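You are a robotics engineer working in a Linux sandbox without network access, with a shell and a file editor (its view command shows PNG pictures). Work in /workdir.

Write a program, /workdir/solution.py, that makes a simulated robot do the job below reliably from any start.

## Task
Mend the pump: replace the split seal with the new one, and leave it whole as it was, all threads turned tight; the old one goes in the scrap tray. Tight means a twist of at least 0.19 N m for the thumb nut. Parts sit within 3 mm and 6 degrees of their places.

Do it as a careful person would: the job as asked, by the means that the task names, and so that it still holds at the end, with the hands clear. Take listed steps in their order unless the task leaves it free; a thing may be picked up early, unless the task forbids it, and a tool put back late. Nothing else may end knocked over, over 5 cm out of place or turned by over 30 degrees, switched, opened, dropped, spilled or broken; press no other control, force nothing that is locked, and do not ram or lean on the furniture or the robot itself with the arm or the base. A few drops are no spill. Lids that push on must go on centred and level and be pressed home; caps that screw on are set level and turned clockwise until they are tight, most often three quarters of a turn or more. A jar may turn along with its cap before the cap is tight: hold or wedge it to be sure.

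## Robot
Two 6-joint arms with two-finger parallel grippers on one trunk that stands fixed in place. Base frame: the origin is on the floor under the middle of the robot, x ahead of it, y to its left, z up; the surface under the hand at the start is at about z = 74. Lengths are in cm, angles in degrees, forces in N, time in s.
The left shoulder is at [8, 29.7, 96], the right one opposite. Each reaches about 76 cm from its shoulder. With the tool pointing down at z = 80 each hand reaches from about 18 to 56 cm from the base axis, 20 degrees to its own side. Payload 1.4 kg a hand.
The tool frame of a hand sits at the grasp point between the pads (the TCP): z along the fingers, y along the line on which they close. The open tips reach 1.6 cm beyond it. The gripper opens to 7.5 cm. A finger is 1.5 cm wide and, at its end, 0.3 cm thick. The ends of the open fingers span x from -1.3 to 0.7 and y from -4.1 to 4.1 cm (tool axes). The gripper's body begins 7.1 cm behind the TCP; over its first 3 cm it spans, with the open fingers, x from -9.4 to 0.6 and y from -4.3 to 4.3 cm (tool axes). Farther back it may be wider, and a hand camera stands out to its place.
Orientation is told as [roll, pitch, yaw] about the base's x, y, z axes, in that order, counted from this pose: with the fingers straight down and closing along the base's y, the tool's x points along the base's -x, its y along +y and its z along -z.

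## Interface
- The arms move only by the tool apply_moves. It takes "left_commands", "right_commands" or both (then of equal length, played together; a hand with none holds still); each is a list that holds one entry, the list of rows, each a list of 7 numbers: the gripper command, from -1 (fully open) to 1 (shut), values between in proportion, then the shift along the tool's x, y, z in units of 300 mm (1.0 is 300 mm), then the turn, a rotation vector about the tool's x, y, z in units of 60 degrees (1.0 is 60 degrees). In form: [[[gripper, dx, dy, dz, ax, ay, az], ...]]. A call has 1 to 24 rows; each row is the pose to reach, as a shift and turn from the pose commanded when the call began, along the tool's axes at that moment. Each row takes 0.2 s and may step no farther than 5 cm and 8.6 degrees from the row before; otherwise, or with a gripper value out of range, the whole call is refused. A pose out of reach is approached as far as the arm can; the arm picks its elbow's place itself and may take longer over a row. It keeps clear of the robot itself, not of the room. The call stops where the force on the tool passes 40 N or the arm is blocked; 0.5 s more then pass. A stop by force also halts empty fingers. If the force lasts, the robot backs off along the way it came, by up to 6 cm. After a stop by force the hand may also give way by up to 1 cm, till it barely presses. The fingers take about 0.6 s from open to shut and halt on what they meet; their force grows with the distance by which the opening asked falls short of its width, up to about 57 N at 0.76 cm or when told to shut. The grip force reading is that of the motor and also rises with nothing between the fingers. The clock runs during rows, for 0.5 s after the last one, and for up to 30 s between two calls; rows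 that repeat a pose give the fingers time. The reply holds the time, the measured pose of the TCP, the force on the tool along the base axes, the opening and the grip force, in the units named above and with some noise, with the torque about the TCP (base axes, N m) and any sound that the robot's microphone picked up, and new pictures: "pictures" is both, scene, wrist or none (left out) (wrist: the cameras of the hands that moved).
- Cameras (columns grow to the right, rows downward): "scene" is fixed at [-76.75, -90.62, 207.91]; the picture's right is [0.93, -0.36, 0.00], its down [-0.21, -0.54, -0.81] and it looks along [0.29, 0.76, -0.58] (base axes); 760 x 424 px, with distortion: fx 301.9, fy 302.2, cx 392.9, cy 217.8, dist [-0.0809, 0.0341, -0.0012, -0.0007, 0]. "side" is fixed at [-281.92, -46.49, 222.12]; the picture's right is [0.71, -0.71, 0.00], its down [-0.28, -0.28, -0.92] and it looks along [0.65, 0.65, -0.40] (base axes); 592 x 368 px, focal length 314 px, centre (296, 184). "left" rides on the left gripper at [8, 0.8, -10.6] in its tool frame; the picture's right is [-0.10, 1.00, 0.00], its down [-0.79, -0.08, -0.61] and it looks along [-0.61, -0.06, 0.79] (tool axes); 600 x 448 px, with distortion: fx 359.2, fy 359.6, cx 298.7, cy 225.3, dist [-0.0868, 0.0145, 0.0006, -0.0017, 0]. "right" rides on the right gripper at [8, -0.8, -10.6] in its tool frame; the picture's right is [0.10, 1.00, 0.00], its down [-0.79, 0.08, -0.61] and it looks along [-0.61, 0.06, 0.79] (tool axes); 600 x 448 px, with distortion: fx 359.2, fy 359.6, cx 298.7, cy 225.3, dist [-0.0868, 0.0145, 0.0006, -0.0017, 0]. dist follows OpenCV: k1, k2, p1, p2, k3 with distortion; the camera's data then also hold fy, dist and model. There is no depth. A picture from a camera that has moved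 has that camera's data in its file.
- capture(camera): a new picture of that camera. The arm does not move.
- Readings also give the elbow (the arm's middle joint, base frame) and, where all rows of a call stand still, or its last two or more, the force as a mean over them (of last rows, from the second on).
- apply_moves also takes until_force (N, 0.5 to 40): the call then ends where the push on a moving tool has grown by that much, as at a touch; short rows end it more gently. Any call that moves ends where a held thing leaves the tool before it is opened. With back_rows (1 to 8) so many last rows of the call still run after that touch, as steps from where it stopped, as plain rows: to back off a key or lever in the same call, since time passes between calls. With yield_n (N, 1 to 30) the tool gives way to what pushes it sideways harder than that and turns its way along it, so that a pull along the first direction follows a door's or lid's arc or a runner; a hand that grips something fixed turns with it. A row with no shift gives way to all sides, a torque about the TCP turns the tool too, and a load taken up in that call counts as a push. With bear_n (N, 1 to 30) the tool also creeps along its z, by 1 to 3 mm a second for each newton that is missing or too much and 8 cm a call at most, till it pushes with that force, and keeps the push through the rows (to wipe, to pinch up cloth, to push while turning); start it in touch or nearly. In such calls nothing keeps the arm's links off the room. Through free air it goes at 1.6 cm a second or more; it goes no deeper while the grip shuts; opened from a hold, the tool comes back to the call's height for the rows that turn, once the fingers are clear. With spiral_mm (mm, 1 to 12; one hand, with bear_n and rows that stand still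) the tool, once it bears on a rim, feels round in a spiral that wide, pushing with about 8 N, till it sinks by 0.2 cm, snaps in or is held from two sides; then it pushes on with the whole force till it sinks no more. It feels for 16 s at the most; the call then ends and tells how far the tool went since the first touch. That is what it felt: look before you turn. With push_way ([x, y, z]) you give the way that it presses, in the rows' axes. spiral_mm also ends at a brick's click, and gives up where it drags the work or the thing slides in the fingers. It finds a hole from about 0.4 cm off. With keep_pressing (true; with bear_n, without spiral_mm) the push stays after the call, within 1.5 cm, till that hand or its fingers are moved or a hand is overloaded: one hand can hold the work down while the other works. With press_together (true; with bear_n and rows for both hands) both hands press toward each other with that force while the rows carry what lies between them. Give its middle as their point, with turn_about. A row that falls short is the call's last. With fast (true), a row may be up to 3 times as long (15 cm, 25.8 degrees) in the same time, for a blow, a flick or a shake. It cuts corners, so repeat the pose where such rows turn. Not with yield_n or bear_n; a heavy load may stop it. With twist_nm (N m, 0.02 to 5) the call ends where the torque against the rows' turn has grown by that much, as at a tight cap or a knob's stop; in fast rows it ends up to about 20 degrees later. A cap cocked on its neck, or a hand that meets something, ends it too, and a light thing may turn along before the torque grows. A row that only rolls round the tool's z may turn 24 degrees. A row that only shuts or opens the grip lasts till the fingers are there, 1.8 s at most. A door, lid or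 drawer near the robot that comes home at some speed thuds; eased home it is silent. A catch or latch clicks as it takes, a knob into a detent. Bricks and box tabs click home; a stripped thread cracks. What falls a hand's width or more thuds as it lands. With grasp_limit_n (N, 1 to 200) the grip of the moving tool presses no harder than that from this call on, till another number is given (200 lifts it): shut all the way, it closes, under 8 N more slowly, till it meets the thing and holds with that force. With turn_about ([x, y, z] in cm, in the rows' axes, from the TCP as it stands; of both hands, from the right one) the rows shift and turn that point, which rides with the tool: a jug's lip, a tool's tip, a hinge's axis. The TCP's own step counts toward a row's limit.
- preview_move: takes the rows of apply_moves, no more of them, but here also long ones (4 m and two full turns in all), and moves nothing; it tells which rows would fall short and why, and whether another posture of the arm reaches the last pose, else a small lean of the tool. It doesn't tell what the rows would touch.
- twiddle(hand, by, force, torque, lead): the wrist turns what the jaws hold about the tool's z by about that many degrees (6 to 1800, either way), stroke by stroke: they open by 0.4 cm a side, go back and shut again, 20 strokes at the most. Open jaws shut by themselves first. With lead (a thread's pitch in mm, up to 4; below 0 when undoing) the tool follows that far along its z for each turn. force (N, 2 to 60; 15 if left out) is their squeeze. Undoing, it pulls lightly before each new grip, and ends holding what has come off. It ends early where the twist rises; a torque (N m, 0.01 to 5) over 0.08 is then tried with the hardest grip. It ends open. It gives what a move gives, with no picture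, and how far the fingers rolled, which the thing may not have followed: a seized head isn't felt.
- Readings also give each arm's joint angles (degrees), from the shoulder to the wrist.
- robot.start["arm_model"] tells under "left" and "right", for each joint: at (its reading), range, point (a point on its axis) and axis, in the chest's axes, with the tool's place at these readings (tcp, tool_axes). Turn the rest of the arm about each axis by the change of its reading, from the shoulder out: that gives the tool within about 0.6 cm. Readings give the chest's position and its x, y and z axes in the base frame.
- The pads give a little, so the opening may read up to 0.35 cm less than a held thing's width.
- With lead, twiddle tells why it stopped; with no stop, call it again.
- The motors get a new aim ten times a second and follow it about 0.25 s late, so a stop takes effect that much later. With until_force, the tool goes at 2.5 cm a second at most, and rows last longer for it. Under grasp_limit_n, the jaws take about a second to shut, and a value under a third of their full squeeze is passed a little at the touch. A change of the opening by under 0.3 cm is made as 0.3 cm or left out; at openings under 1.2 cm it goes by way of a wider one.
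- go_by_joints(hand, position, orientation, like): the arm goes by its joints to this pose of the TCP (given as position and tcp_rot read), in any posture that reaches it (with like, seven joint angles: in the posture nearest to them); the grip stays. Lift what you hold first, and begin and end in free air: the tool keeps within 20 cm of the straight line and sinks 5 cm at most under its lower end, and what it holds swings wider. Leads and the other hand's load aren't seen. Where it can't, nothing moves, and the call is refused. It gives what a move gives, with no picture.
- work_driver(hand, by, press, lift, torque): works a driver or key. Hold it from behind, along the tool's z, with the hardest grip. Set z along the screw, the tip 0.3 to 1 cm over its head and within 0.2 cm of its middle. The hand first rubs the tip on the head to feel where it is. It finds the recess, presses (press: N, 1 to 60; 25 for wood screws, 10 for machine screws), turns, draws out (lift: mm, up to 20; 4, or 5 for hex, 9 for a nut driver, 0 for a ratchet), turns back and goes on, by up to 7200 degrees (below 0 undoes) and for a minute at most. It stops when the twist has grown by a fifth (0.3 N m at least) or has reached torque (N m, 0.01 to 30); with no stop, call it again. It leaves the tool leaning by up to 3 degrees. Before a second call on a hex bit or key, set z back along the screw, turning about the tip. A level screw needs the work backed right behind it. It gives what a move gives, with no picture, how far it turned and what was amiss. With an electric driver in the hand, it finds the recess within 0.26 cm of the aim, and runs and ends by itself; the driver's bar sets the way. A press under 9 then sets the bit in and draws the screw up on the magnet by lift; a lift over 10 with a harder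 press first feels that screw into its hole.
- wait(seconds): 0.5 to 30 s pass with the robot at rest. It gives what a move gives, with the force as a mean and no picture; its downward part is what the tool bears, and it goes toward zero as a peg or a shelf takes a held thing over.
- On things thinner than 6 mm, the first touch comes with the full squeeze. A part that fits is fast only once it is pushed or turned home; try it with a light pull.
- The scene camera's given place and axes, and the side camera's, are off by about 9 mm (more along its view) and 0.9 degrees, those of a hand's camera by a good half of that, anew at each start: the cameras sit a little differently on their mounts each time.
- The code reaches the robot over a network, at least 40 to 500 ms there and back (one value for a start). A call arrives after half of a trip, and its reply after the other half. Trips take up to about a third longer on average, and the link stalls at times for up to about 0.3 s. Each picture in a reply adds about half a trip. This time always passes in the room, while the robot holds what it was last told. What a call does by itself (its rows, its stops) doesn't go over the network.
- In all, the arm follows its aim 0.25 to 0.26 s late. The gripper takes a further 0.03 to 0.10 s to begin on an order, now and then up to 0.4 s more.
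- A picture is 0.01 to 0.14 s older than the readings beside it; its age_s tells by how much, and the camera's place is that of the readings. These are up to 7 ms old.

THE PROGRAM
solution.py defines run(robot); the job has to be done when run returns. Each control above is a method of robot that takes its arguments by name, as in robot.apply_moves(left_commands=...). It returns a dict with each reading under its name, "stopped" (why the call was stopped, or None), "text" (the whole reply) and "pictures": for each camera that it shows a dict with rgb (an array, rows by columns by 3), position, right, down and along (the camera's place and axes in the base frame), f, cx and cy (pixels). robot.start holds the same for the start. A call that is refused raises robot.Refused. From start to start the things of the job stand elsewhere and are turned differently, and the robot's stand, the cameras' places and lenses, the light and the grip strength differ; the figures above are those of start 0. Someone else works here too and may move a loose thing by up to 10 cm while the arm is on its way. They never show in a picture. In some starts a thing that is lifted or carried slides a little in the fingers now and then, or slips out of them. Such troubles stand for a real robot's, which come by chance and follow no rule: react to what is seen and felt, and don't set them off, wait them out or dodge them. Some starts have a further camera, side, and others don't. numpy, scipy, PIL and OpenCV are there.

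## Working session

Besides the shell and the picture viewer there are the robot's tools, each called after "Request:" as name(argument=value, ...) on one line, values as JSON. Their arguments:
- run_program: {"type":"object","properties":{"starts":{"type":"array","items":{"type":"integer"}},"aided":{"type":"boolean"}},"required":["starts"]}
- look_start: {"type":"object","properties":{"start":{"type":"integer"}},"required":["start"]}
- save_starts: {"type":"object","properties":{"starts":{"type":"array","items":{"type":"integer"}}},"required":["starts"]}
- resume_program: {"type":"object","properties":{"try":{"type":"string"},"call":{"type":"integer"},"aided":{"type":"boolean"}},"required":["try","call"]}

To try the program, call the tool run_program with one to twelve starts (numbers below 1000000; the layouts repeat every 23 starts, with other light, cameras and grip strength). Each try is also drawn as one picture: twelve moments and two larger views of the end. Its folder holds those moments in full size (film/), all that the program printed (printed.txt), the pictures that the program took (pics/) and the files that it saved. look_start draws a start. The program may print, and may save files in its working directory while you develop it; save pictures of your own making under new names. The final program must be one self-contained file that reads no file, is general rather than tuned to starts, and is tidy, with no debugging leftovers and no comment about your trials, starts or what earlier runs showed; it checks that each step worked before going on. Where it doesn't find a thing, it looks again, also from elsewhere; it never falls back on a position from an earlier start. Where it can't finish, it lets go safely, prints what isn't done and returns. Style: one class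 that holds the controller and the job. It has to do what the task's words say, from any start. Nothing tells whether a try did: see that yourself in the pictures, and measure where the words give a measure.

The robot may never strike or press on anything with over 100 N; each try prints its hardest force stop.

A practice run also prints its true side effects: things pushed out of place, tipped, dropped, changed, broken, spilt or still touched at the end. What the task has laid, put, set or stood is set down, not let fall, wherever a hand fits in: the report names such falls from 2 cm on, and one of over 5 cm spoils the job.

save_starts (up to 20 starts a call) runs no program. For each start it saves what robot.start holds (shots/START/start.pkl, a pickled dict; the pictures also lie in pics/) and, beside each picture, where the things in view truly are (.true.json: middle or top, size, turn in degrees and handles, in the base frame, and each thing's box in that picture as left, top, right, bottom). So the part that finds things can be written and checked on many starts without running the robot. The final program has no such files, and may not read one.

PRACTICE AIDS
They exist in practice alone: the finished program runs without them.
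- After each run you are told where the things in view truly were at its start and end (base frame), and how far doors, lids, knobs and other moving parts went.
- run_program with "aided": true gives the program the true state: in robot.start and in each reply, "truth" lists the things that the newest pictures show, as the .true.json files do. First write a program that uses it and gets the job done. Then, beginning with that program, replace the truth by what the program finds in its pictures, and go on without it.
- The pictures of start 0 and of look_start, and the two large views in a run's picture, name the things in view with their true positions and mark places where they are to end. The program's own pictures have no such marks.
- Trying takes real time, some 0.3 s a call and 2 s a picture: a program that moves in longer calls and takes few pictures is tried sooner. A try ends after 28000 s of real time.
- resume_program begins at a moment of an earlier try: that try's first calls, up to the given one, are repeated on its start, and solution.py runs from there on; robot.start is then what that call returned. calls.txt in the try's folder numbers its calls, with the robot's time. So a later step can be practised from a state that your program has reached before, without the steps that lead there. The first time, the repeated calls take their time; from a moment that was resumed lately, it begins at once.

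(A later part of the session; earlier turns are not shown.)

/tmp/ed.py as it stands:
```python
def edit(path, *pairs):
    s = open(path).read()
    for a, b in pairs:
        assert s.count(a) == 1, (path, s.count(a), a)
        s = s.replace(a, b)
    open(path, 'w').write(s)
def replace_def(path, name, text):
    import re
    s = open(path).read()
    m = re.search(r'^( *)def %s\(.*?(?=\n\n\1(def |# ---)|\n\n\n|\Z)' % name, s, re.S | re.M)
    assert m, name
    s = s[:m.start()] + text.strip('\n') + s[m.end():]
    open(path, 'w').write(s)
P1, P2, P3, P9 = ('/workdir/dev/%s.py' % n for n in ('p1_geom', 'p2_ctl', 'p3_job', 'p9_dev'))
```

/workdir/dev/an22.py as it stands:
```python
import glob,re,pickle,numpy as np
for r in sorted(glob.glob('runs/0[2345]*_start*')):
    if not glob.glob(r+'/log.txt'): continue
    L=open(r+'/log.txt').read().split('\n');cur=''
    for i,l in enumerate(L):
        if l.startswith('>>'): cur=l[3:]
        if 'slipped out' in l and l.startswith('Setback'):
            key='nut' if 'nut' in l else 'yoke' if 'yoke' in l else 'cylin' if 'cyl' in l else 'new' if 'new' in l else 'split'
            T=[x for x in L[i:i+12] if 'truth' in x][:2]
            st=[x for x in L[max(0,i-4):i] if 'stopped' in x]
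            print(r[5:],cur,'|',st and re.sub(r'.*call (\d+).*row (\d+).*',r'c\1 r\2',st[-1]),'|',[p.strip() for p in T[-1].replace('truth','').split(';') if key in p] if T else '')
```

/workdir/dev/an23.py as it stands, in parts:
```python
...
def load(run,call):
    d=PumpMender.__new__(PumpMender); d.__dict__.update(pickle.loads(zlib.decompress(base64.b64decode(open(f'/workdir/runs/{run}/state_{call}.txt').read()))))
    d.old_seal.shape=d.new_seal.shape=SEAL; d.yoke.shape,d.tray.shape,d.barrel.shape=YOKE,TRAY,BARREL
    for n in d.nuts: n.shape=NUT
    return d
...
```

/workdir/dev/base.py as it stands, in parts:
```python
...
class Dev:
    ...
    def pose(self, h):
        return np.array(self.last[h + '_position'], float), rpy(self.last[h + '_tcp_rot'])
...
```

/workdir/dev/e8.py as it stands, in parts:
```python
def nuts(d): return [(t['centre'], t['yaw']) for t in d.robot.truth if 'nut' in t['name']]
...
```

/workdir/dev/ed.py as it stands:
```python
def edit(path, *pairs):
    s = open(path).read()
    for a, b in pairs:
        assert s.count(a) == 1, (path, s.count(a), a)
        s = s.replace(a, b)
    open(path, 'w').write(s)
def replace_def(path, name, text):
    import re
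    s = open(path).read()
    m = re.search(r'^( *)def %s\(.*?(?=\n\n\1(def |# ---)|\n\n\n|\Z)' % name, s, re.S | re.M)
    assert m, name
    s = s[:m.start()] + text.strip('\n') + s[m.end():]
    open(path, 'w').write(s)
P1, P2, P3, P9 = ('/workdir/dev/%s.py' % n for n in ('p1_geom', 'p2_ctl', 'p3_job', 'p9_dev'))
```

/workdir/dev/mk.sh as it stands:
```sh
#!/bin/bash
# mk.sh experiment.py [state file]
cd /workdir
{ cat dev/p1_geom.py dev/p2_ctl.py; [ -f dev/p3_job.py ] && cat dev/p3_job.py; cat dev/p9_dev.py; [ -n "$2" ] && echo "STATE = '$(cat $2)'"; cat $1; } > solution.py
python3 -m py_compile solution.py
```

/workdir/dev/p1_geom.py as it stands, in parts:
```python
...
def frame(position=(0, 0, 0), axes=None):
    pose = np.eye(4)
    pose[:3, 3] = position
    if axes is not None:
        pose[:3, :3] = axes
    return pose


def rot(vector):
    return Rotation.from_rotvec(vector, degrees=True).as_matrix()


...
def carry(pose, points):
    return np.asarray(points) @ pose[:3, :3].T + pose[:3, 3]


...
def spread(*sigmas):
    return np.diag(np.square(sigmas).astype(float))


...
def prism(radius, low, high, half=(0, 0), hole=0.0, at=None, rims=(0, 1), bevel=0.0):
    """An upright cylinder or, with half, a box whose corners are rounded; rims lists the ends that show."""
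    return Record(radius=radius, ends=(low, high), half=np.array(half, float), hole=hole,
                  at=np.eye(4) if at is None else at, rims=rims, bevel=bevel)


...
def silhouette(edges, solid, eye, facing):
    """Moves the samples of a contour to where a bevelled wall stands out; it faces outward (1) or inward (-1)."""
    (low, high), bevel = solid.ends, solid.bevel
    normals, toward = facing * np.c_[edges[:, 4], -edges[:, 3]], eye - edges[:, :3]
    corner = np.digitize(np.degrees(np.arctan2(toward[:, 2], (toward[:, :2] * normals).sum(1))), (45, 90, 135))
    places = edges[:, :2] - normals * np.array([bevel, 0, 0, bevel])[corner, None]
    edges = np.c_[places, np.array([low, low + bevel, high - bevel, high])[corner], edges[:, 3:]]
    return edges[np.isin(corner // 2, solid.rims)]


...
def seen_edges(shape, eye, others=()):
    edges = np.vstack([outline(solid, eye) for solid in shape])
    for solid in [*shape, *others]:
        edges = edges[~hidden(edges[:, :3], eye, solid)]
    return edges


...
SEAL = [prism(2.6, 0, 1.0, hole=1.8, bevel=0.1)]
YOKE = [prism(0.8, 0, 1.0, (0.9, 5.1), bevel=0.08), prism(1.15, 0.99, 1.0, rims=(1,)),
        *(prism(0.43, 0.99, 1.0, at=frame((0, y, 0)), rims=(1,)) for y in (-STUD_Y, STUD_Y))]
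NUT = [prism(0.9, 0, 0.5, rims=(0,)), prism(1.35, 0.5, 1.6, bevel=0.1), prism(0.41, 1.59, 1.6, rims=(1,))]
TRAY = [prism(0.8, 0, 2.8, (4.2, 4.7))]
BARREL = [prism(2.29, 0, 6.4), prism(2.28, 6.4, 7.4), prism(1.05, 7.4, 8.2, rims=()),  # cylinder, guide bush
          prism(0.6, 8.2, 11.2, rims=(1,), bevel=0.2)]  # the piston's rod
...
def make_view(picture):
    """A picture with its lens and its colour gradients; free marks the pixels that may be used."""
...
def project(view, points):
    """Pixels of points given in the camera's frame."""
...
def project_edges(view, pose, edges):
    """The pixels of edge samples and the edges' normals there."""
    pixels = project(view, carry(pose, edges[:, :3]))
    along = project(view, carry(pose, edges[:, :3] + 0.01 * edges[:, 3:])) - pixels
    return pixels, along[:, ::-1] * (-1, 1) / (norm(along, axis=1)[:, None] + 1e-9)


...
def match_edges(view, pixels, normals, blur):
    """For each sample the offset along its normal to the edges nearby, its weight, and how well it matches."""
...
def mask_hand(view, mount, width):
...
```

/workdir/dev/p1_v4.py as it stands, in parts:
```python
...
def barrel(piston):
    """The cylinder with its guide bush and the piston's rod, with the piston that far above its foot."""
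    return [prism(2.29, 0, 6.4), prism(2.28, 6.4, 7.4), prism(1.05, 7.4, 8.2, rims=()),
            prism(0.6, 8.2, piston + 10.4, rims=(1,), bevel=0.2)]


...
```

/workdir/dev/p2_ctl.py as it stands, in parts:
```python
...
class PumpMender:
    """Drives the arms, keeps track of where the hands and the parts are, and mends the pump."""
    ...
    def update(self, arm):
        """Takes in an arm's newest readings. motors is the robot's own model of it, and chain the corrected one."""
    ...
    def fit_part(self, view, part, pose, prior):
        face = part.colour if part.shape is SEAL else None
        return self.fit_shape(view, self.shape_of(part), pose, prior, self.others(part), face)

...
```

```bash
cd /workdir; sed -n 331,660p dev/p3_job.py; cat dev/p9_dev.py; cat dev/full.py
```

```text
    def tighten(self, nut):
        """Turns a seated nut in small steps until the twist is reached; returns how far it turned."""
        centre, turned = carry(nut.seat, (0, 0, nut.pad)), 0
        low, high = self.reach_nut(nut)
        low, high = max(low, -100), min(high, 40)
        while turned < 720:
            self.stroke(centre, high, high - 4, 45, -3)
            yaw, twist = high - 4, 0.0
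            while yaw > low and twist < TIGHT:
                yaw = max(low, yaw - np.clip((TIGHT + 0.06 - twist) / 0.028, 4, 10))
                self.follow([waypoint(self.aim(grasp_at(centre, yaw)), push=-3)] * 4, touching=True)
                self.jolts += 1
                twist = max(twist, self.readings[f'{self.arm.name}_wrist_torque'][2])
                self.note('twist', [yaw, heading(self.tool()), self.readings[f'{self.arm.name}_wrist_torque'][2]])
            turned += high - yaw
            self.follow([waypoint(self.arm.angles)] * 2 + [waypoint(self.arm.angles, 3.8)] * 2, touching=True)
            if twist >= TIGHT:
                self.rise(2.5)
                return turned
            self.look(True)
        raise Setback(f'the {nut.name} does not get tight')

    # ------------------------------------------------------------ the yoke and the cylinder

    def take_yoke(self, yoke):
        self.reach_onto(carry(yoke.pose, (0, 0, yoke.pad)), -90, TILT, 5.2, (5, 2, 0))
        self.grip(yoke)
        self.move(self.upright((0, 0, STUD_TOP + 0.4), -90), pace=0.5, touching=True)
        for x, y in ((0, 0), (0.4, 0), (-0.4, 0), (0, 0.4), (0, -0.4)):
            self.move(self.upright((x, y, ROD_TOP + 1.7), -90), pace=1.2, touching=True)
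            if self.look_at_held(True)[2, 3] > ROD_TOP + 0.5:
                return
        self.release('loose', 5.2)
        raise Setback('the yoke does not come off')

    def start_yoke(self, yoke):
        self.travel(self.upright((0, 0, ROD_TOP + 1.5), -90))
        self.look_at_held(True)
        self.move(self.upright((0, 0, ROD_TOP + 0.6), -90), pace=1)
        self.look_at_held(True)
        self.start_onto(np.array([0, 0, STUD_TOP]), -90, 0.4)
        self.lower_yoke(yoke)

    def lower_yoke(self, yoke):
        if yoke.place == 'loose':
            self.reach_onto(carry(yoke.pose, (0, 0, yoke.pad)), -90, TILT, 5.2, (4, 1.5, 0))
            self.grip(yoke)
        for push, (x, y) in zip((1, 2, 3, 4, 5, 6), ((0, 0), (0, 0), (0.4, 0), (-0.4, 0), (0, 0.4), (0, -0.4))):
            self.move(self.upright((x, y, yoke.seat[2, 3]), -90), pace=0.4, touching=True, push=-push)
            if self.look_at_held(True)[2, 3] < yoke.seat[2, 3] + 0.25:
                break
        self.release('loose', 5.2)
        height = self.height_on_pump(yoke, yoke.pose[2, 3])
        self.rise(4)
        if height > yoke.seat[2, 3] + 0.35:
            raise Setback('the yoke does not go down')
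        yoke.place, yoke.pose = 'pump', yoke.seat

    def take_barrel(self, part):
        """The piston's rod carries the cylinder, the spacer and the guide bush, so that they stay together."""
        self.reach_onto(carry(part.pose, (0, 0, part.pad)), 0, TILT, 3.4, (4, 1.8, 0))
        self.grip(part)
        self.arm.grip = self.with_stroke(STROKE)
        for force in (0, 2, 4):
            self.move(self.upright((0, 0, SPIGOT_TOP + 1.5), 0), pace=0.7, touching=True, push=force)
            if self.look_at_held(True)[2, 3] > SPIGOT_TOP + 0.7:
                return self.move(self.upright((-8, 0, SPIGOT_TOP + 1.5), 0), pace=2)
        raise Setback('the cylinder does not come off')

    def start_barrel(self, part):
        for x in (-8, 0):
            (self.travel if x else self.move)(self.upright((x, 0, SPIGOT_TOP + 1.6), 0))
            self.look_at_held(True)
        self.start_onto(np.array([0, 0, SPIGOT_TOP]), 0, 0.5)
        self.lower_barrel(part)

    def lower_barrel(self, part):
        """Pushes the piston home by its rod, and then the cylinder by the guide bush."""
        if part.place == 'loose':
            self.reach_onto(carry(part.pose, (0, 0, part.pad)), 0, TILT, 3.4, (4, 1.8, 0))
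            self.grip(part)
        self.arm.burden, self.arm.grip = 0.0, self.with_stroke(0)
        goal = self.upright(part.seat[:3, 3], 0)
        self.move(goal, pace=0.5, touching=True)
        for force in (3, 7, 12):
            self.press(goal, force)
            self.note('piston', self.held_pose()[:3, 3])
        self.release('loose', 3.0)
        if self.height_on_pump(part, part.seat[2, 3] + 0.3, 0.4) > part.seat[2, 3] + 0.15:
            on_bush = grasp_at(carry(part.seat, (0.3, 0, 8.2)), 0)
            self.move(on_bush, pace=0.5, touching=True)
            for force in (5, 12):
                self.press(on_bush, force)
        self.rise(4)
        if self.height_on_pump(part, part.seat[2, 3] + 0.2, 0.3) > part.seat[2, 3] + 0.35:
            raise Setback('the cylinder does not go down')
        part.place, part.pose = 'pump', part.seat

    # ------------------------------------------------------------ the seals

    def seal_grasp(self, seal, height, roll=0.0):
        """The pose with the pads at a height beside a seal on the pump, rolled about its middle."""
        middle, x, y = carry(seal.pose, (0, 0, 0.5)), 0, 0
        if lean(seal.pose) > ASKEW:
            x, y = middle[0], np.clip(middle[1], -1.0, 1.1)
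            roll = np.clip(10 - 5 * abs(x), 4, 8) * np.clip(3 * seal.pose[0, 2], -1, 1)
        grasp = grasp_at((x, y + SEAL_Y, height), -90, SEAL_TILT - 5.5 * y)
        return frame(middle, rot((0, roll, 0))) @ frame(-middle) @ grasp

    def rock_seal(self, seal, top):
        """Rocks the clamped seal up the spigot until the pads are above top; tells whether it has come free before.

        A straight pull would lift the pump. Once it is out of its seat, the seal gives in the jaws.
        """
        firm = self.arm.width - 0.12
        for count in range(24):
            start = self.pad()[2]
            rocked = waypoint(self.aim(self.seal_grasp(seal, start, 7 * (-1) ** count)), push=4 + count // 3)
            stuck = self.follow([rocked] * 3, touching=True) and self.arm.width > firm
            self.jolts += 1
            seal.pose = raised(seal.pose, self.pad()[2] - start)
            self.note('rock', self.pad())
            if not stuck or self.pad()[2] > top:
                return not stuck
        return False

    def take_seal(self, seal):
        """The studs let the fingers reach only the top edge of a seated seal, so it is taken anew half way up."""
        if self.pad()[2] > 12 or norm(self.pad()[:2]) > 2.5:
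            self.reach_onto((0, SEAL_Y, 4.3), -90, SEAL_TILT, 7.0, (12, 5))
        self.move(self.seal_grasp(seal, 7.5), pace=1, opening=7.0)
        for _ in range(5):
            height, askew = self.height_on_pump(seal, seal.pose[2, 3]), lean(seal.pose) > ASKEW
            seated, low = height < 3.9 and not askew, 4.3 if askew else max(4.3, height + 0.4)
            for z in (6.4 + 0.8 * askew, low)[int(self.pad()[2] < 7):]:
                self.move(self.seal_grasp(seal, z), pace=0.7, touching=z < 6)
                self.look(True)
            self.clamp(seal, 40, 4.3 if askew else 4.5, 0.6 + 0.5 * askew)
            seal.place, depth = 'loose', self.pad() - seal.pose[:3, 3]
            if askew or self.rock_seal(seal, self.pad()[2] + 4.15 - height if seated else 7):
                self.rise(1.5, 0.4, touching=True)
                self.move(self.seal_grasp(seal, 10), pace=0.7)
                left = colour_share(self.look(), seal.colour, contour(2.0, SPIGOT_TOP - 0.3)[:, :3])
                self.note('left on pump', [left])
                if left < 0.15:
                    seal.pose = frame(self.pad() - depth, seal.pose[:3, :3])
                    self.hold(seal)
                    self.look_at_held(True)
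                    return self.move(raised(self.tool(), STUD_TOP + 2.5 - self.pad()[2]), pace=2)
            else:
                self.follow([waypoint(self.aim(self.seal_grasp(seal, self.pad()[2])))] * 3, touching=True)
            self.set_jaws(7.0)
            self.move(self.seal_grasp(seal, min(self.pad()[2], 7.5)), pace=1, touching=True)
        raise Setback(f'the {seal.name} does not come off')

    def start_seal(self, seal):
        """Lays a seal into the spigot's chamfer; let go off the middle, it would tip across the spigot."""
        self.travel(self.upright((0, 0, STUD_TOP + 1.5), -90))
        for height, pace in ((9, 2), (SPIGOT_TOP + 0.9, 1)):
            self.look_at_held(True)
            self.check_hold()
            self.move(self.upright((0, 0, height), -90), pace=pace)
        self.line_up(np.array([0, 0, SPIGOT_TOP]))
        caught = SPIGOT_TOP - 0.13
        for depth in (-0.2, 0.05, 0.3, 0.55):
            self.lower_to(SPIGOT_TOP - depth)
            foot = self.look_at_held(True)[:3, 3]
            for _ in range(3):
                if norm(foot[:2]) > 0.12 and foot[2] > caught:
                    self.follow([waypoint(self.by_wrist(-0.7 * foot[:2]))] * 2, touching=True)
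                    foot = self.look_at_held(True)[:3, 3]
            if foot[2] < caught:
                break
        self.release('loose', 6.2)
        self.height_on_pump(seal, seal.pose[2, 3])

    def press_point(self, seal):
        """Where the fingertips bear on a seal, toward its higher end, and the opening that sets them on its face."""
        top, (slope_x, slope_y, level) = carry(seal.pose, (0, 0, 1)), seal.pose[:3, 2]
        y = np.clip(top[1] - 0.2 - 5 * slope_y, -1.1, 0.8)
        half = np.sqrt(max(2.2 ** 2 - (y - top[1]) ** 2, 1) * (1 - slope_x ** 2))
        height = top[2] + (abs(slope_x) * half - slope_y * (y - top[1])) / level
        beside_spigot = height < SPIGOT_TOP + 0.6
        return np.array([0 if beside_spigot else top[0], y, height]), max(2 * half - 0.3, 3.8 * beside_spigot)

    def press_seal(self, seal):
        """Presses a seal home with the fingertips, on both sides of the spigot; one that is stuck is taken off."""
        if self.pad()[2] > 12 or norm(self.pad()[:2]) > 2.5:
            self.reach_onto((0, SEAL_Y, SPIGOT_TOP + 3.5), -90, SEAL_TILT, 4.1, (9, 2.5))
        drift, home = np.zeros(3), False
        for force in (2, 4, 7, 10, 13, 17, 22, 26, 26, 28):
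            if norm(carry(seal.pose, (0, 0, 0.5))[:2]) > 0.6 or lean(seal.pose) > ASKEW:
                break
            point, opening = self.press_point(seal)
            goal = frame(point - drift, attitude(-90, TILT - 5 * point[1])) @ frame(-TIP)
            self.move(raised(goal, 0.9), pace=0.7, touching=True)
            self.set_jaws(opening)
            self.look(True)
            self.move(goal, pace=0.5, touching=True)
            drift += 0.7 * (carry(self.tool(), TIP) - point) * (1, 1, 0)
            self.note('tips', carry(self.tool(), TIP))
            self.follow([waypoint(self.aim(goal), push=-force * share) for share in (0.4, 0.7, 1, 1)], touching=True)
            self.note('tips', carry(self.tool(), TIP))
            self.jolts += 1
            self.move(raised(goal, 0.9), pace=0.5, touching=True)
            home = self.height_on_pump(seal, seal.pose[2, 3]) < seal.seat[2, 3] + 0.2
            if home and force > 20:
                break
        if not home and seal.pose[2, 3] > 3.7:
            return self.take_seal(seal)
        self.move(self.seal_grasp(seal, 8), self.seal_grasp(seal, STUD_TOP + 2.5))
        if not home:
            raise Setback('the new seal does not go home')
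        seal.place, seal.pose = 'pump', seal.seat

    # ------------------------------------------------------------ the whole job

    def advance(self, part, place):
        """Takes the next step that brings a part nearer to a place."""
        take, start, finish = (self.take_seal, self.start_seal, self.press_seal) if part.shape is SEAL else \
            (self.unscrew, self.start_nut, self.run_down) if part.shape is NUT else \
            (self.take_yoke, self.start_yoke, self.lower_yoke) if part is self.yoke else \
            (self.take_barrel, self.start_barrel, self.lower_barrel)
        arm = self.arms['right' if place == 'tray' else 'left']
        self.note(f'>> {part.name}: {part.place} -> {place}', [])
        if part.place is None:
            self.find(part)
        elif part.place == 'board':
            self.fetch(part, arm)
        elif part.place != 'hand':
            self.use(self.arms['left'])
            (finish if place == 'pump' else take)(part)
        elif place == 'tray' and self.arm is arm:
            self.scrap()
        elif place == 'pump' and self.arm is arm and self.sits_well():
            start(part)
        else:
            self.set_aside()

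    def bring(self, part, place):
        for _ in range(10):
            if part.place == place:
                return
            self.advance(part, place)
        raise Setback(f'the {part.name} does not get to the {place}')

    def tighten_both(self):
        """Tightens the nuts in turn until neither gives more than the play of the hand."""
        self.use(self.arms['left'])
        for count in range(5):
            if max([self.tighten(nut) for nut in self.nuts]) < 50 and count:
                return
        raise Setback('the nuts do not stay tight')

    def back_off(self):
        """Frees the hand, lifts it and makes sure where the pump and the held part are."""
        arm = self.arm
        if not arm.held:
            self.set_jaws(min(OPEN, arm.width + 1.2))
        if arm.held is self.barrel and norm(self.held_pose()[:2, 3]) < 5:
            arm.grip = self.with_stroke(STROKE)
            self.move(*(self.upright((x, 0, SPIGOT_TOP + 1.6), 0) for x in (0, -8)), pace=1, touching=True)
        elif arm.held is not self.barrel:
            self.rise(np.clip(ROD_TOP + 2.5 - self.pad()[2], 1, 20 if norm(self.pad()[:2]) < 8 else 3), touching=True)
        if not self.register(self.snapshot(), 5):
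            self.find_pump()
        if arm.held:
            self.look_at_held()

    def start_afresh(self):
        """Lays down what the hand holds, and looks for the pump as if it had been moved."""
        if self.arm.held:
            self.set_aside()
        self.jolts += 100
        self.find_pump()

    def attempt(self, step, *arguments):
        """Makes a step, and again after a setback."""
        for count in range(ATTEMPTS):
            try:
                if count:
                    self.back_off()
                if count and count % 2 == 0:
                    self.start_afresh()
                return step(*arguments)
            except Setback as setback:
                print(f'Setback: {setback}.')
                if count == ATTEMPTS - 1:
                    raise

    def plan(self):
        """The job's steps: what each achieves, and the method that makes it with its arguments."""
        return [('find the pump', self.use, self.arms['left']),
                *((f'find the {part.name}', self.bring, part, 'board') for part in (self.new_seal, self.tray)),
                *((f'take off the {part.name}', self.bring, part, 'board')
                  for part in (*self.nuts, self.yoke, self.barrel, self.old_seal)),
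                *((f'fit the {part.name}', self.bring, part, 'pump')
                  for part in (self.new_seal, self.barrel, self.yoke, *self.nuts[::-1])),
                ('tighten the nuts', self.tighten_both),
                ('put the old seal in the scrap tray', self.bring, self.old_seal, 'tray')]

    def mend(self):
        steps = self.plan()
        try:
            while steps:
                self.attempt(*steps[0][1:])
                steps.pop(0)
            print('The pump is mended, and the old seal lies in the scrap tray.')
        except Setback:
            print('Not done: ' + '; '.join(step[0] for step in steps) + '.')
            with suppress(Setback):
                self.back_off()
            with suppress(Setback):
                if self.arm.held:
                    self.set_aside()
        with suppress(Setback):
            self.park()


def run(robot):
    PumpMender(robot).mend()


# ======================= development only =======================
import pickle, os, sys, base64, zlib, time, traceback
np.set_printoptions(precision=2, suppress=True, linewidth=200)
_fit_edges = fit_edges
FITS = []; LOG = []
def fit_edges(view, edges_from, place, prior, *a):
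    f = _fit_edges(view, edges_from, place, prior, *a)
    pose = place(f.step); E = unmasked(view, pose, edges_from(inv(pose)[:3, 3])) if f.count else []
    if len(E):
        uv, n = project_edges(view, pose, E); f.uv = uv; f.q = match_edges(view, uv, n, 1.)[2]
    FITS.append((view, f))
    return f
def describe(T):
    r = Rotation.from_matrix(T[:3, :3] @ np.diag([-1., 1, -1])).as_euler('xyz', degrees=True)
    return '%s yaw %.1f tilt %.1f roll %.1f' % (T[:3, 3], r[2], -r[1], r[0])
class Proxy:
    def __init__(s, robot): s.r = robot; s.n = 0; s.start = robot.start; s.Refused = robot.Refused; s.truth = robot.start.get('truth')
    def __getattr__(s, k):
        f = getattr(s.r, k)
        def g(*a, **kw):
            s.n += 1; r = f(*a, **kw); s.truth = r.get('truth', s.truth)
            LOG.append((k, kw, {x: v for x, v in r.items() if x not in ('pictures', 'truth', 'text')}))
            if r.get('stopped'): print('   [call %d stopped: %s]' % (s.n, r['stopped']))
            extra = [l for l in r.get('text', '').split('\n') if not l.startswith(('left_', 'right_', 'time_s', 'chest', 'taken', 'left joints allow', 'right joints allow', 'stops so far', 'stopped in'))]
            if extra: print('   [call %d] %s' % (s.n, ' | '.join(extra)))
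            return r
        return g
class Dev(PumpMender):
    VERBOSE = False; PARTS = False; done = 0
    def __init__(self, robot):
        robot = Proxy(robot); self.k = 0; self.views = []; self.reg = ''
        if not globals().get('STATE'):
            super().__init__(robot)
        else:
            self.__dict__.update(pickle.loads(zlib.decompress(base64.b64decode(STATE))))
            self.robot = robot; robot.n = self.calls
            self.old_seal.shape = self.new_seal.shape = SEAL; self.yoke.shape, self.tray.shape = YOKE, TRAY
            for nut in self.nuts: nut.shape = NUT
            self.barrel.shape = BARREL
            for arm in self.arms.values(): arm.motors = getattr(arm, 'motors', arm.chain)
            if 'left_position' in robot.start: self.readings = robot.start
    def plan(self):
        self.steps = super().plan()[self.done:getattr(self, 'until', None)]
        return self.steps
    def attempt(self, *a):
        self.fails = 0
        r = super().attempt(*a); self.done += 1
        return r
    def advance(self, part, place):
        self.checkpoint(); self.true(); return super().advance(part, place)
    def tighten(self, nut):
        self.checkpoint(); r = super().tighten(nut); print('   turned', r); self.true(); return r
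    def back_off(self):
        self.fails += 1; self.total = getattr(self, 'total', 0) + 1
        if self.fails > 5 or self.total > 12: raise RuntimeError('dev limit')
        self.true(); return super().back_off()
    def checkpoint(self):
        self.calls = self.robot.n
        d = {k: v for k, v in self.__dict__.items() if k not in ('robot', 'views', 'steps', 'until')}
        d['readings'] = {k: v for k, v in d['readings'].items() if k not in ('pictures', 'truth')}
        open('state_%d.txt' % self.calls, 'w').write(base64.b64encode(zlib.compress(pickle.dumps(d))).decode())
    def snapshot(self):
        self.flush(); v = super().snapshot(); self.k += 1; v.k = self.k; self.views.append(v); self.reg = ''
        v.meta = dict(read=self.arm.read, angles=self.arm.angles, width=self.arm.width, call=self.robot.n, arm=self.arm.name, travel=self.arm.travel, mount=self.arm.mount, truth=self.robot.truth, bench=self.bench)
        return v
    def flush(self, log=False):
        for v in self.views:
            fits = [f for w, f in FITS if w.rgb is v.rgb]
            if len(fits) > 3: fits = [f for f in fits if getattr(f, 'show', 0)] + sorted([f for f in fits if not getattr(f, 'show', 0)], key=lambda f: -f.quality * min(f.count, 60))[:1]
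            d = {k: x for k, x in vars(v).items() if k not in ('du', 'dv', 'free', 'rgb')}
            d['png'] = cv2.imencode('.png', v.rgb)[1]; d['fits'] = [(f.uv, f.q, f.quality) for f in fits if hasattr(f, 'uv')]
            pickle.dump(d, open('v%03d.pkl' % v.k, 'wb'))
        self.views = []; FITS.clear(); sys.stdout.flush()
        if log: pickle.dump(({x: v for x, v in self.robot.start.items() if x != 'pictures'}, LOG), open('log.pkl', 'wb'))
    def register(self, view, doubt=2, least=150, quality=0.38, guess=None):
        view.meta.update(tool0=self.tool(), cov0=self.error(self.arm, self.arm.angles)[1], bench=self.bench, pump=BLOCK + self.shapes('pump'), others=self.shapes('loose', 'board') + self.held_shape())
        ok = super().register(view, doubt, least, quality, guess); f = FITS[-1][1]; f.show = 1
        view.meta['reg'] = (ok, f.quality, f.count, f.step)
        self.reg = '%s%.2f/%d' % ('r' if ok else 'X', f.quality, f.count)
        if self.VERBOSE or (not ok and f.count >= 150) or norm(f.step[:3]) > .5: print('  v%d reg %s q %.2f n %d step %s' % (view.k, ok, f.quality, f.count, f.step))
        return ok
    def say(self, tag):
        R, h = self.readings, self.arm.name
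        print(tag, describe(self.tool()), 'w', R[h + '_gripper_width'], R[h + '_gripper_force'], 'F', R[h + '_contact_force'], 'T', R[h + '_wrist_torque'], 'sl', self.arm.command - self.arm.angles, 't', R['time_s'])
    def true(self, *names):
        if self.robot.truth: print('     truth', '; '.join('%s %s%s%s' % (t['name'].replace('pump ', '').replace('thumb ', '').replace('valve ', '').replace(' seal', '')[:5], ','.join('%g' % x for x in np.subtract(t['centre'], self.origin()).round(1) + 0), ' y%d' % t.get('yaw', 0) if t['name'][-4:] in ('yoke', 'lock') else '', ' t%d' % t['tilt'] if t.get('tilt') else '') for t in self.robot.truth if any(n in t['name'] for n in names or ('seal', 'nut', 'yoke', 'cyl', 'piston', 'block')) and 'centre' in t))
    def origin(self):
        for t in self.robot.truth or []:
            if t['name'] == 'valve block': self.org = np.array([*t['centre'][:2], 74.8])
        return getattr(self, 'org', np.zeros(3))
    def note(self, tag, values):
        if tag.startswith('>>'): print(tag, 'call', self.robot.n, 't', self.readings['time_s'], self.arm.name)
        else: print('   ', tag, ' '.join('%g' % x for x in np.round(values, 2) + 0), 'Fz', self.readings[self.arm.name + '_contact_force'][2], 'w', self.arm.width, 'v%d' % self.k, self.reg)
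def run(robot):
    out = sys.stdout; sys.stdout = open('log.txt', 'w')
    d = Dev(robot)
    try:
        d.mend()
    except Exception:
        print(traceback.format_exc()); print(traceback.format_exc()[-600:], file=out)
    finally:
        d.true(); d.flush(True); sys.stdout.close(); sys.stdout = out
        print(' | '.join(l.strip()[:70] for l in open('log.txt') if l.startswith(('Setback', 'Not done', 'The pump')))[-500:])
```

```bash
cd /workdir; cat dev/an23.py; cat dev/show.py; cat dev/l.sh; cat dev/up.sh; python3 dev/an22.py 2>&1 | grep -i nut | tail -25 | cut -c1-200
```

```text
import sys,pickle,glob,base64,zlib,types
src=''.join(open(f'/workdir/dev/{n}.py').read() for n in ('p1_geom','p2_ctl','p3_job'))
exec(src)
np.set_printoptions(precision=1,suppress=True,linewidth=200)
def load(run,call):
    d=PumpMender.__new__(PumpMender); d.__dict__.update(pickle.loads(zlib.decompress(base64.b64decode(open(f'/workdir/runs/{run}/state_{call}.txt').read()))))
    d.old_seal.shape=d.new_seal.shape=SEAL; d.yoke.shape,d.tray.shape,d.barrel.shape=YOKE,TRAY,BARREL
    for n in d.nuts: n.shape=NUT
    return d
if __name__=='__main__':
  for run,call in (('052_start32',56),('052_start24',90),('052_start33',None)):
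    call=call or sorted(int(p.split('_')[-1][:-4]) for p in glob.glob(f'/workdir/runs/{run}/state_*'))[6]
    d=load(run,call); P=[]; d.arm.held=None
    d.travel=lambda pose,**k:P.append(pose); d.snapshot=lambda:None
    list(d.views_of(np.array([-5.,15])))
    print(run,len(P),' '.join('(%d %d)'%tuple((d.bench@p)[:2,3]) for p in P))
    for x in range(-26,18,6):
        row=''
        for y in range(60,-40,-4):
            n=0
            for p in P:
                c=carry(inv(p@d.arm.mount),(x,y,0))
                n+=c[2]>0 and abs(c[0]/c[2])<.8 and -.58<c[1]/c[2]<.12 and norm((p@d.arm.mount)[:2,3]-(x,y))<40
            pose=frame((x,y,ground((x,y))))
            r=any(d.approach_for(d.nuts[0],pose,d.arm,t) is not None for t in (20,30,10))
            row+='%d%s '%(min(n,9),'+' if r else ' ')
        print('%3d'%x,row)
import sys,pickle,numpy as np,cv2,glob
# show.py run cols scale crop(u0,u1,v0,v1|all) ids... ; rotated upright
run,cols,sc,crop=sys.argv[1],int(sys.argv[2]),float(sys.argv[3]),sys.argv[4]
ids=[]
for a in sys.argv[5:]:
    ids+=list(range(int(a.split('-')[0]),int(a.split('-')[1])+1)) if '-' in a else [int(a)]
u0,u1,v0,v1=(0,600,0,448) if crop=='all' else map(int,crop.split(','))
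ims=[]
for k in ids:
    try: d=pickle.load(open(f'runs/{run}/v{k:03d}.pkl','rb'))
    except FileNotFoundError: continue
    im=cv2.resize(np.ascontiguousarray(cv2.imdecode(d['png'],1)[v0:v1,u0:u1,::-1]),None,fx=sc,fy=sc,interpolation=cv2.INTER_CUBIC if sc>1 else cv2.INTER_AREA)
    import os
    for uv,q,Q in ([] if os.environ.get('RAW') else d['fits']):
        for p,a in zip(uv,q):
            x,y=((p-(u0,v0)+.5)*sc-.5).round().astype(int)
            if 0<=x<im.shape[1] and 0<=y<im.shape[0]: im[y:y+1+(sc>1.5),x:x+1+(sc>1.5)]=(0,255,0) if a>.3 else (0,0,255)
    im=np.ascontiguousarray(im[::-1,::-1]);cv2.putText(im,str(k),(3,14),0,.5,(0,255,255),1);ims.append(im)
while len(ims)%cols: ims.append(ims[0]*0)
cv2.imwrite('pics/s.png',np.vstack([np.hstack(ims[i:i+cols]) for i in range(0,len(ims),cols)]))
#!/bin/bash
# l.sh RUN 'start pattern' N [truth filter]
awk -v p="$2" '$0~p{f=1} f' /workdir/runs/$1/log.txt | grep -v '^  File\|^    [a-z~]*[.( ~^]*.*\^\|Traceback' | sed 's/ Fz / F/; s/^ *//; s/ (the readings.*//; s/; the commanded.*//' | cut -c1-${W:-170} | head -${3:-60}
#!/bin/bash
# up.sh UNTIL RUN CALL
cd /workdir; (echo "UNTIL = $1"; cat dev/x_upto.py) > dev/x_tmp.py; dev/mk.sh dev/x_tmp.py runs/$2/state_$3.txt
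034_start9 left nut: hand -> board call 42 t 108.2 left | c46 r7 | ['nut -4.1,-1.9,14', 'nut 4.1,1.9,13.4']
035_start2 right nut: board -> pump call 316 t 479.4 left | c324 r4 | ['nut -9.4,27,0.8', 'nut -9.2,21,0.8']
050_start18 right nut: hand -> board call 86 t 216.3 left | c87 r24 | ['nut -6.2,26.8,0.8', 'nut -6,20.8,0.8']
050_start25 left nut: board -> pump call 481 t 906.1 left | c489 r4 | ['nut -9,26.5,0.8', 'nut -0.1,-4.5,13.4']
052_start24 right nut: board -> pump call 672 t 889.4 left | c680 r4 | ['nut -3.2,27,0.8', 'nut -3.5,21.4,0.8']
052_start32 left nut: hand -> board call 50 t 124.1 left | c51 r8 | ['nut -22.3,47.6,0', 'nut 0,-4.5,13.4']
055_start39 right nut: pump -> board call 49 t 125.4 left | Setback: stopped in row 4 (left hand): the held thing left the tool; the commanded pose is now the measured one. | ['nut -6,26.7,0.8', 'nut 
055_start46 right nut: hand -> board call 84 t 232.9 left | c85 r21 | ['nut -7.4,10.8,0.8 t180']
```

```bash
cd /workdir; for r in 055_start39 055_start46; do echo == $r; grep -n -A22 -m1 'Setback: the .* nut slipped' runs/$r/log.txt | cut -c1-150; done
```

```text
== 055_start39
47:Setback: the right nut slipped out of the fingers.
48-     truth new 10.1,-7.6,0.5; cylin 0,0,7.4; pisto 0,0,10.2; yoke 0,0,12.1 y-90; nut -6,26.7,0.8; nut -7.2,-7.6,1.2 t90; split 0,0,3.7; block 0,0,7
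49-     truth new 10.1,-7.6,0.5; cylin 0,0,7.4; pisto 0,0,10.2; yoke 0,0,12.1 y-90; nut -6,26.7,0.8; nut -7.2,-7.6,1.2 t90; split 0,0,3.7; block 0,0,7
50->> right nut: None -> board call 85 t 223.8 left
51-    on pump right nut -0.04 -4.48 11.76 -1 -1.22 0 0.24 75 Fz -1.7 w 7.48 v39 r0.59/997
52-    spot right nut  Fz -1.7 w 7.48 v39 r0.59/997
53-    on pump right nut 0.05 -4.52 14.86 2.45 1.02 0 0.32 77 Fz -1.5 w 7.48 v40 r0.67/666
54-    spot right nut  Fz -1.5 w 7.48 v40 r0.67/666
55-    on pump right nut -0.07 -4.43 11.56 -1.47 -1.94 0 0.24 64 Fz -1.8 w 7.48 v41 r0.65/466
56-    spot right nut  Fz -1.8 w 7.48 v41 r0.65/466
57-    on pump right nut -0.03 -4.52 12 0.43 -0.53 0 0.25 24 Fz 0.5 w 7.48 v42 r0.59/905
58-    spot right nut  Fz 0.5 w 7.48 v42 r0.59/905
59-    on pump right nut 0.01 -4.51 12.73 0.86 -0.04 0 0.14 76 Fz -3.2 w 7.48 v43 r0.66/818
60-    spot right nut  Fz -3.2 w 7.48 v43 r0.66/818
61-    on pump right nut -0.01 -4.51 12.63 0.01 -0.53 0 0.33 36 Fz 1.6 w 7.48 v44 r0.63/954
62-    spot right nut  Fz 1.6 w 7.48 v44 r0.63/954
63-    on pump right nut 0 -4.5 12.6 0 0 0 0 0 Fz -2.5 w 7.48 v45 X0.00/0
64-    spot right nut  Fz -2.5 w 7.48 v45 X0.00/0
65-    on pump right nut 0 -4.5 12.6 0 0 0 0 0 Fz -1.7 w 7.48 v46 r0.66/163
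66-    spot right nut 20.35 -0.42 -0.89 -0.09 -0.11 0 0.36 76 Fz -1.7 w 7.48 v46 r0.66/163
67-    on pump right nut 0 -4.5 12.6 0 0 0 0 0 Fz 0.7 w 7.48 v47 r0.61/698
68-    spot right nut  Fz 0.7 w 7.48 v47 r0.61/698
69-    on pump right nut 0 -4.5 12.6 0 0 0 0 0 Fz -2.5 w 7.48 v48 r0.59/253
== 055_start46
49:Setback: the right nut slipped out of the fingers.
50-     truth new 3.9,-13.2,0.5; cylin 0,0,7.4; pisto 0,0,10.2; yoke 0,0,12.1 y-91; nut -9,26.7,0.8; nut -7.4,10.8,0.8 t180; split 0,0,3.7; block 0,0,
51-     truth new 3.9,-13.2,0.5; cylin 0,0,7.4; pisto 0,0,10.2; yoke 0,0,12.1 y-91; nut -7.4,10.8,0.8 t180; block 0,0,7 y-90
52->> right nut: None -> board call 88 t 241.6 left
53-    spot right nut -7.03 10.63 -0.15 -0.05 -0.05 0.01 0.41 70 Fz -2.0 w 7.51 v41 r0.60/927
54-    spot right nut -7.14 10.48 -0.11 -0.07 -0.06 0.01 0.46 72 Fz -0.8 w 7.51 v42 r0.53/873
55-    spot right nut -7.14 10.95 -0.27 0.08 -0.09 0 0.4 64 Fz -0.9 w 7.51 v43 r0.57/657
56-    spot right nut -7.56 11.24 -0.25 0.11 0.02 0 0.47 73 Fz -2.3 w 7.51 v44 r0.52/841
57-    spot right nut -7.02 10.63 -0.15 -0.06 -0.04 0 0.43 71 Fz 1.1 w 7.51 v45 r0.60/819
58-    spot right nut  Fz -2.3 w 7.51 v46 r0.58/977
59-    spot right nut 21.84 0.78 -0.77 -0.08 -0.14 0 0.33 76 Fz -3.1 w 7.51 v47 r0.55/243
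60-    spot right nut -7.13 10.62 -0.12 -0.02 -0.06 0 0.42 71 Fz 0.7 w 7.51 v48 r0.58/545
61-    spot right nut 9.82 -14.96 0.46 -0.01 0.04 0 0.28 51 Fz -2.1 w 7.51 v49 r0.61/871
62-    spot right nut -7.21 10.91 -0.11 0.03 -0.06 0.01 0.47 54 Fz 1.2 w 7.51 v50 r0.58/968
63-    spot right nut -3.84 60.07 -0.89 0.08 -0.02 0 0.29 52 Fz -0.4 w 7.51 v51 X0.00/0
64-    spot right nut  Fz -1.7 w 7.51 v52 r0.56/922
65-    spot right nut 18.87 20.31 -0.69 0.03 -0.11 0 0.31 75 Fz -1.6 w 7.51 v53 X0.00/0
66-    spot right nut -25.99 39 -0.69 0.02 -0.04 0 0.41 64 Fz 1.9 w 7.51 v54 X0.00/0
67-    spot right nut  Fz -2.9 w 7.51 v55 r0.59/491
68-    spot right nut  Fz 1.4 w 7.51 v56 r0.52/178
69-    spot right nut  Fz -2.9 w 7.51 v57 X0.71/66
70-    spot right nut -7.64 11.17 -0.13 -0.01 -0.03 0 0.51 74 Fz -1.0 w 7.51 v58 r0.46/354
71-    locate right nut -6.5 10.63 -0.92 -0.01 -0.01 0.01 0.47 69 Fz 2.2 w 7.51 v59 r0.58/770
```

```bash
cd /workdir; cat > dev/an24.py <<'E'
exec(open('/workdir/dev/an23.py').read().split("if __name__")[0])
def view_of(run,k):
    d=pickle.load(open(f'/workdir/runs/{run}/v{k:03d}.pkl','rb'))
    rgb=cv2.imdecode(d['png'],1)
    v=make_view(dict(rgb=rgb,f=d['focal'][0],fy=d['focal'][1],cx=d['centre'][0],cy=d['centre'][1],dist=d['dist']))
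    v.pose=d['pose']; v.meta=d['meta']; mask_hand(v,v.meta['mount'],v.meta['width']); return v
def crop(v,p,half=28,sc=4):
    u=project(v,carry(inv(v.pose),p)); 
    im=cv2.getRectSubPix(v.rgb,(2*half,2*half),tuple(map(float,u)))
    return cv2.resize(im[::-1,::-1,::-1],None,fx=sc,fy=sc,interpolation=cv2.INTER_CUBIC)
if __name__=='__main__':
    rows=[]
    for run,ks,p in (('055_start39',(39,40,41,42,43,44),(-7.2,-7.6,1.2)),('055_start46',(41,42,43,44,45,48),(-7.2,10.8,.8)),('055_start46',(59,60,61,62,63,64),(-7.2,10.8,.8))):
        rows.append(np.hstack([crop(view_of(run,k),p,half=48 if ks[0]==59 else 24,sc=2 if ks[0]==59 else 4) for k in ks]))
    cv2.imwrite('pics/s.png',np.vstack(rows))
E
python3 dev/an24.py; grep -h -o 'nut [-0-9.,]* t[0-9]*' runs/0[3-5]*/log.txt | awk '{print $3}' | sort | uniq -c | sort -k2.2n | awk '{printf "%s:%s ",$2,$1}'
```

```text
t47:1 t5:1 t88:1 t4:4 t3:9 t90:9 t2:16 t180:18 t1:110 
```

View /workdir/pics/s.png

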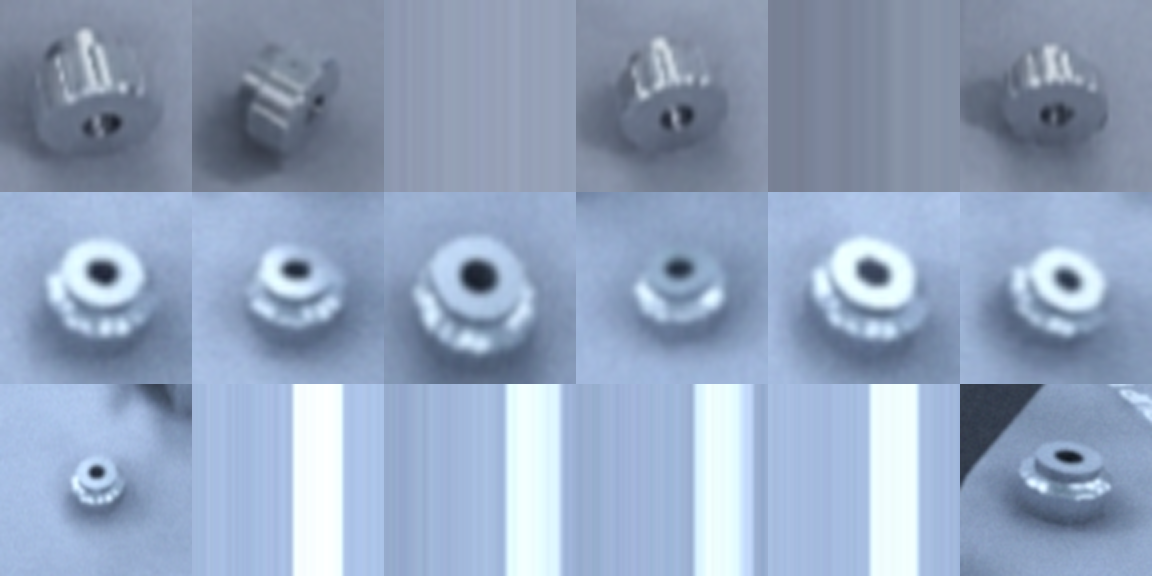

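```bash
cd /workdir; for f in p1_geom p2_ctl p3_job; do cp dev/$f.py dev/${f%%_*}_v10.py; done; python3 - <<'E'
exec(open('/workdir/dev/ed.py').read())
edit(P1,("""    corner = np.digitize(np.degrees(np.arctan2(toward[:, 2], (toward[:, :2] * normals).sum(1))), (45, 90, 135))
""","""    angle = np.degrees(np.arctan2(eye[2] - high if eye[2] > low else eye[2], (toward[:, :2] * normals).sum(1)))
    corner = np.digitize(angle, (45, 90, 135)) if eye[2] > low else np.digitize(angle, (-135, -90, -45))
"""),
("""NUT = [prism(0.9, 0, 0.5, rims=(0,)), prism(1.35, 0.5, 1.6, bevel=0.1), prism(0.41, 1.59, 1.6, rims=(1,))]
""","""NUT = [prism(0.9, 0, 0.5, rims=(0,)), prism(1.35, 0.5, 1.6, bevel=0.1), prism(0.41, 0, 1.6)]
"""))
E
cat > dev/an25.py <<'E'
exec(open('/workdir/dev/an24.py').read().split("if __name__")[0])
np.set_printoptions(precision=2,suppress=True,linewidth=200)
def rests():
    R=[('up',np.eye(4)),('flip',frame((0,0,1.6),rot((180,0,0))))]
    for yaw in range(0,360,30):
        Z=frame(axes=rot((0,0,yaw)))
        R.append(('s%d'%yaw,Z@frame((-1.05,0,1.27),rot((0,90,0)))))
        R.append(('c%d'%yaw,Z@frame((-.78,0,0.66),rot((0,47,0)))))
    return R
if __name__=='__main__':
  import time
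  for run,call,ks,p in (('055_start39',85,(39,40,42,44),(-7.2,-7.6,0)),('055_start46',88,(41,42,43,44,45,48,64),(-7.2,10.8,0))):
    d=load(run,call); nut=d.nuts[1]
    for k in ks:
        v=view_of(run,k); t=time.time()
        F=[(d.fit_part(v,nut,frame(p)@r,spread(.5,.5,.2,1,1,10)),n) for n,r in rests()]
        F.sort(key=lambda f:-f[0].quality)
        print(run,k,' '.join('%s:%.2f/%d'%(n,f.quality,f.count) for f,n in F[:7]),'| up %.2f'%[f.quality for f,n in F if n=='up'][0],'%.1fs'%(time.time()-t))
E
python3 dev/an25.py; grep -h 'nut' runs/055_start39/*.txt | head -0; python3 - <<'E'
import pickle
d=pickle.load(open('/workdir/runs/055_start39/v039.pkl','rb'))
print([t for t in d['meta']['truth'] if 'nut' in t['name']])
E
```

```text
[{'name': 'thumb nut', 'centre': [38.0, 42.7, 75.6], 'size': [2.7, 2.7, 1.6], 'yaw': -113.0, 'tilt': 0, 'foot_top_z': [74.8, 76.4]}, {'name': 'thumb nut', 'centre': [36.8, 8.4, 76.0], 'size': [2.7, 2.7, 1.6], 'yaw': 63.0, 'tilt': 90, 'foot_top_z': [74.3, 77.8]}]Traceback (most recent call last):
  File "/workdir/dev/an25.py", line 1, in <module>
    exec(open('/workdir/dev/an24.py').read().split("if __name__")[0])
    ~~~~^^^^^^^^^^^^^^^^^^^^^^^^^^^^^^^^^^^^^^^^^^^^^^^^^^^^^^^^^^^^^
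  File "<string>", line 1
    exec(open('/workdir/dev/an23.py').read().split("
                                                   ^
SyntaxError: unterminated string literal (detected at line 1)
```

```bash
cd /workdir; cat > dev/off.py <<'E'
import sys,pickle,glob,base64,zlib,types,time
exec(''.join(open(f'/workdir/dev/{n}.py').read() for n in ('p1_geom','p2_ctl','p3_job')))
np.set_printoptions(precision=2,suppress=True,linewidth=200)
def load(run,call):
    d=PumpMender.__new__(PumpMender); d.__dict__.update(pickle.loads(zlib.decompress(base64.b64decode(open(f'/workdir/runs/{run}/state_{call}.txt').read()))))
    d.old_seal.shape=d.new_seal.shape=SEAL; d.yoke.shape,d.tray.shape,d.barrel.shape=YOKE,TRAY,BARREL
    for n in d.nuts: n.shape=NUT
    return d
def view_of(run,k):
    d=pickle.load(open(f'/workdir/runs/{run}/v{k:03d}.pkl','rb'))
    rgb=cv2.imdecode(d['png'],1)
    v=make_view(dict(rgb=rgb,f=d['focal'][0],fy=d['focal'][1],cx=d['centre'][0],cy=d['centre'][1],dist=d['dist']))
    v.pose=d['pose']; v.meta=d['meta']; mask_hand(v,v.meta['mount'],v.meta['width']); return v
def crop(v,p,half=28,sc=4,fit=None):
    u=project(v,carry(inv(v.pose),p))
    im=cv2.resize(np.ascontiguousarray(cv2.getRectSubPix(v.rgb,(2*half,2*half),tuple(map(float,u)))[:,:,::-1]),None,fx=sc,fy=sc,interpolation=cv2.INTER_CUBIC)
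    if fit is not None:
        E=seen_edges(NUT,carry(inv(fit.pose),v.pose[:3,3])); uv,n=project_edges(v,inv(v.pose)@fit.pose,E); q=match_edges(v,uv,n,1.)[2]
        for a,b in zip(((uv-u+half)*sc).astype(int),q): cv2.circle(im,tuple(map(int,a)),1,(0,255,0) if b>.3 else (0,0,255),-1)
    return im[::-1,::-1]
E
sed -i '1s/.*/exec(open("\/workdir\/dev\/off.py").read())/' dev/an25.py; python3 dev/an25.py
```

```text
055_start39 39 s150:0.38/78 s240:0.34/84 up:0.31/64 s180:0.30/82 s60:0.29/83 c120:0.28/64 s120:0.28/78 | up 0.31 2.8s
055_start39 40 s150:0.41/82 c0:0.33/77 s330:0.32/85 s0:0.32/85 c330:0.32/82 flip:0.31/92 c60:0.31/64 | up 0.28 2.7s
055_start39 42 s240:0.48/79 up:0.37/69 s150:0.36/75 c330:0.36/84 c210:0.35/72 c120:0.35/64 c90:0.34/69 | up 0.37 2.6s
055_start39 44 c300:0.46/78 s150:0.46/73 s180:0.38/75 c120:0.37/64 s120:0.37/74 c90:0.37/67 c330:0.37/85 | up 0.32 2.6s
055_start46 41 flip:0.56/92 s120:0.49/78 s150:0.47/76 c180:0.45/64 c150:0.45/64 s300:0.44/84 c60:0.44/82 | up 0.40 2.6s
055_start46 42 flip:0.54/89 s180:0.45/79 up:0.45/72 c120:0.44/64 c300:0.44/77 c150:0.44/64 c60:0.44/73 | up 0.45 2.6s
055_start46 43 flip:0.51/96 c300:0.46/76 c120:0.46/76 s330:0.43/85 s180:0.43/79 c270:0.41/71 s210:0.41/78 | up 0.38 2.6s
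055_start46 44 c90:0.50/64 c300:0.49/77 c270:0.49/84 c330:0.48/83 c120:0.47/64 up:0.45/73 flip:0.44/88 | up 0.45 2.6s
055_start46 45 flip:0.57/91 c150:0.45/64 c180:0.44/64 s30:0.43/85 s150:0.43/76 c270:0.43/82 s300:0.43/84 | up 0.42 2.8s
055_start46 48 flip:0.56/91 s30:0.48/85 s150:0.47/76 c150:0.46/64 c270:0.45/82 s300:0.45/84 c180:0.45/64 | up 0.42 2.8s
055_start46 64 flip:0.54/85 c0:0.32/72 up:0.30/78 c300:0.29/85 s90:0.28/63 c180:0.28/62 s60:0.28/54 | up 0.30 2.9s
```

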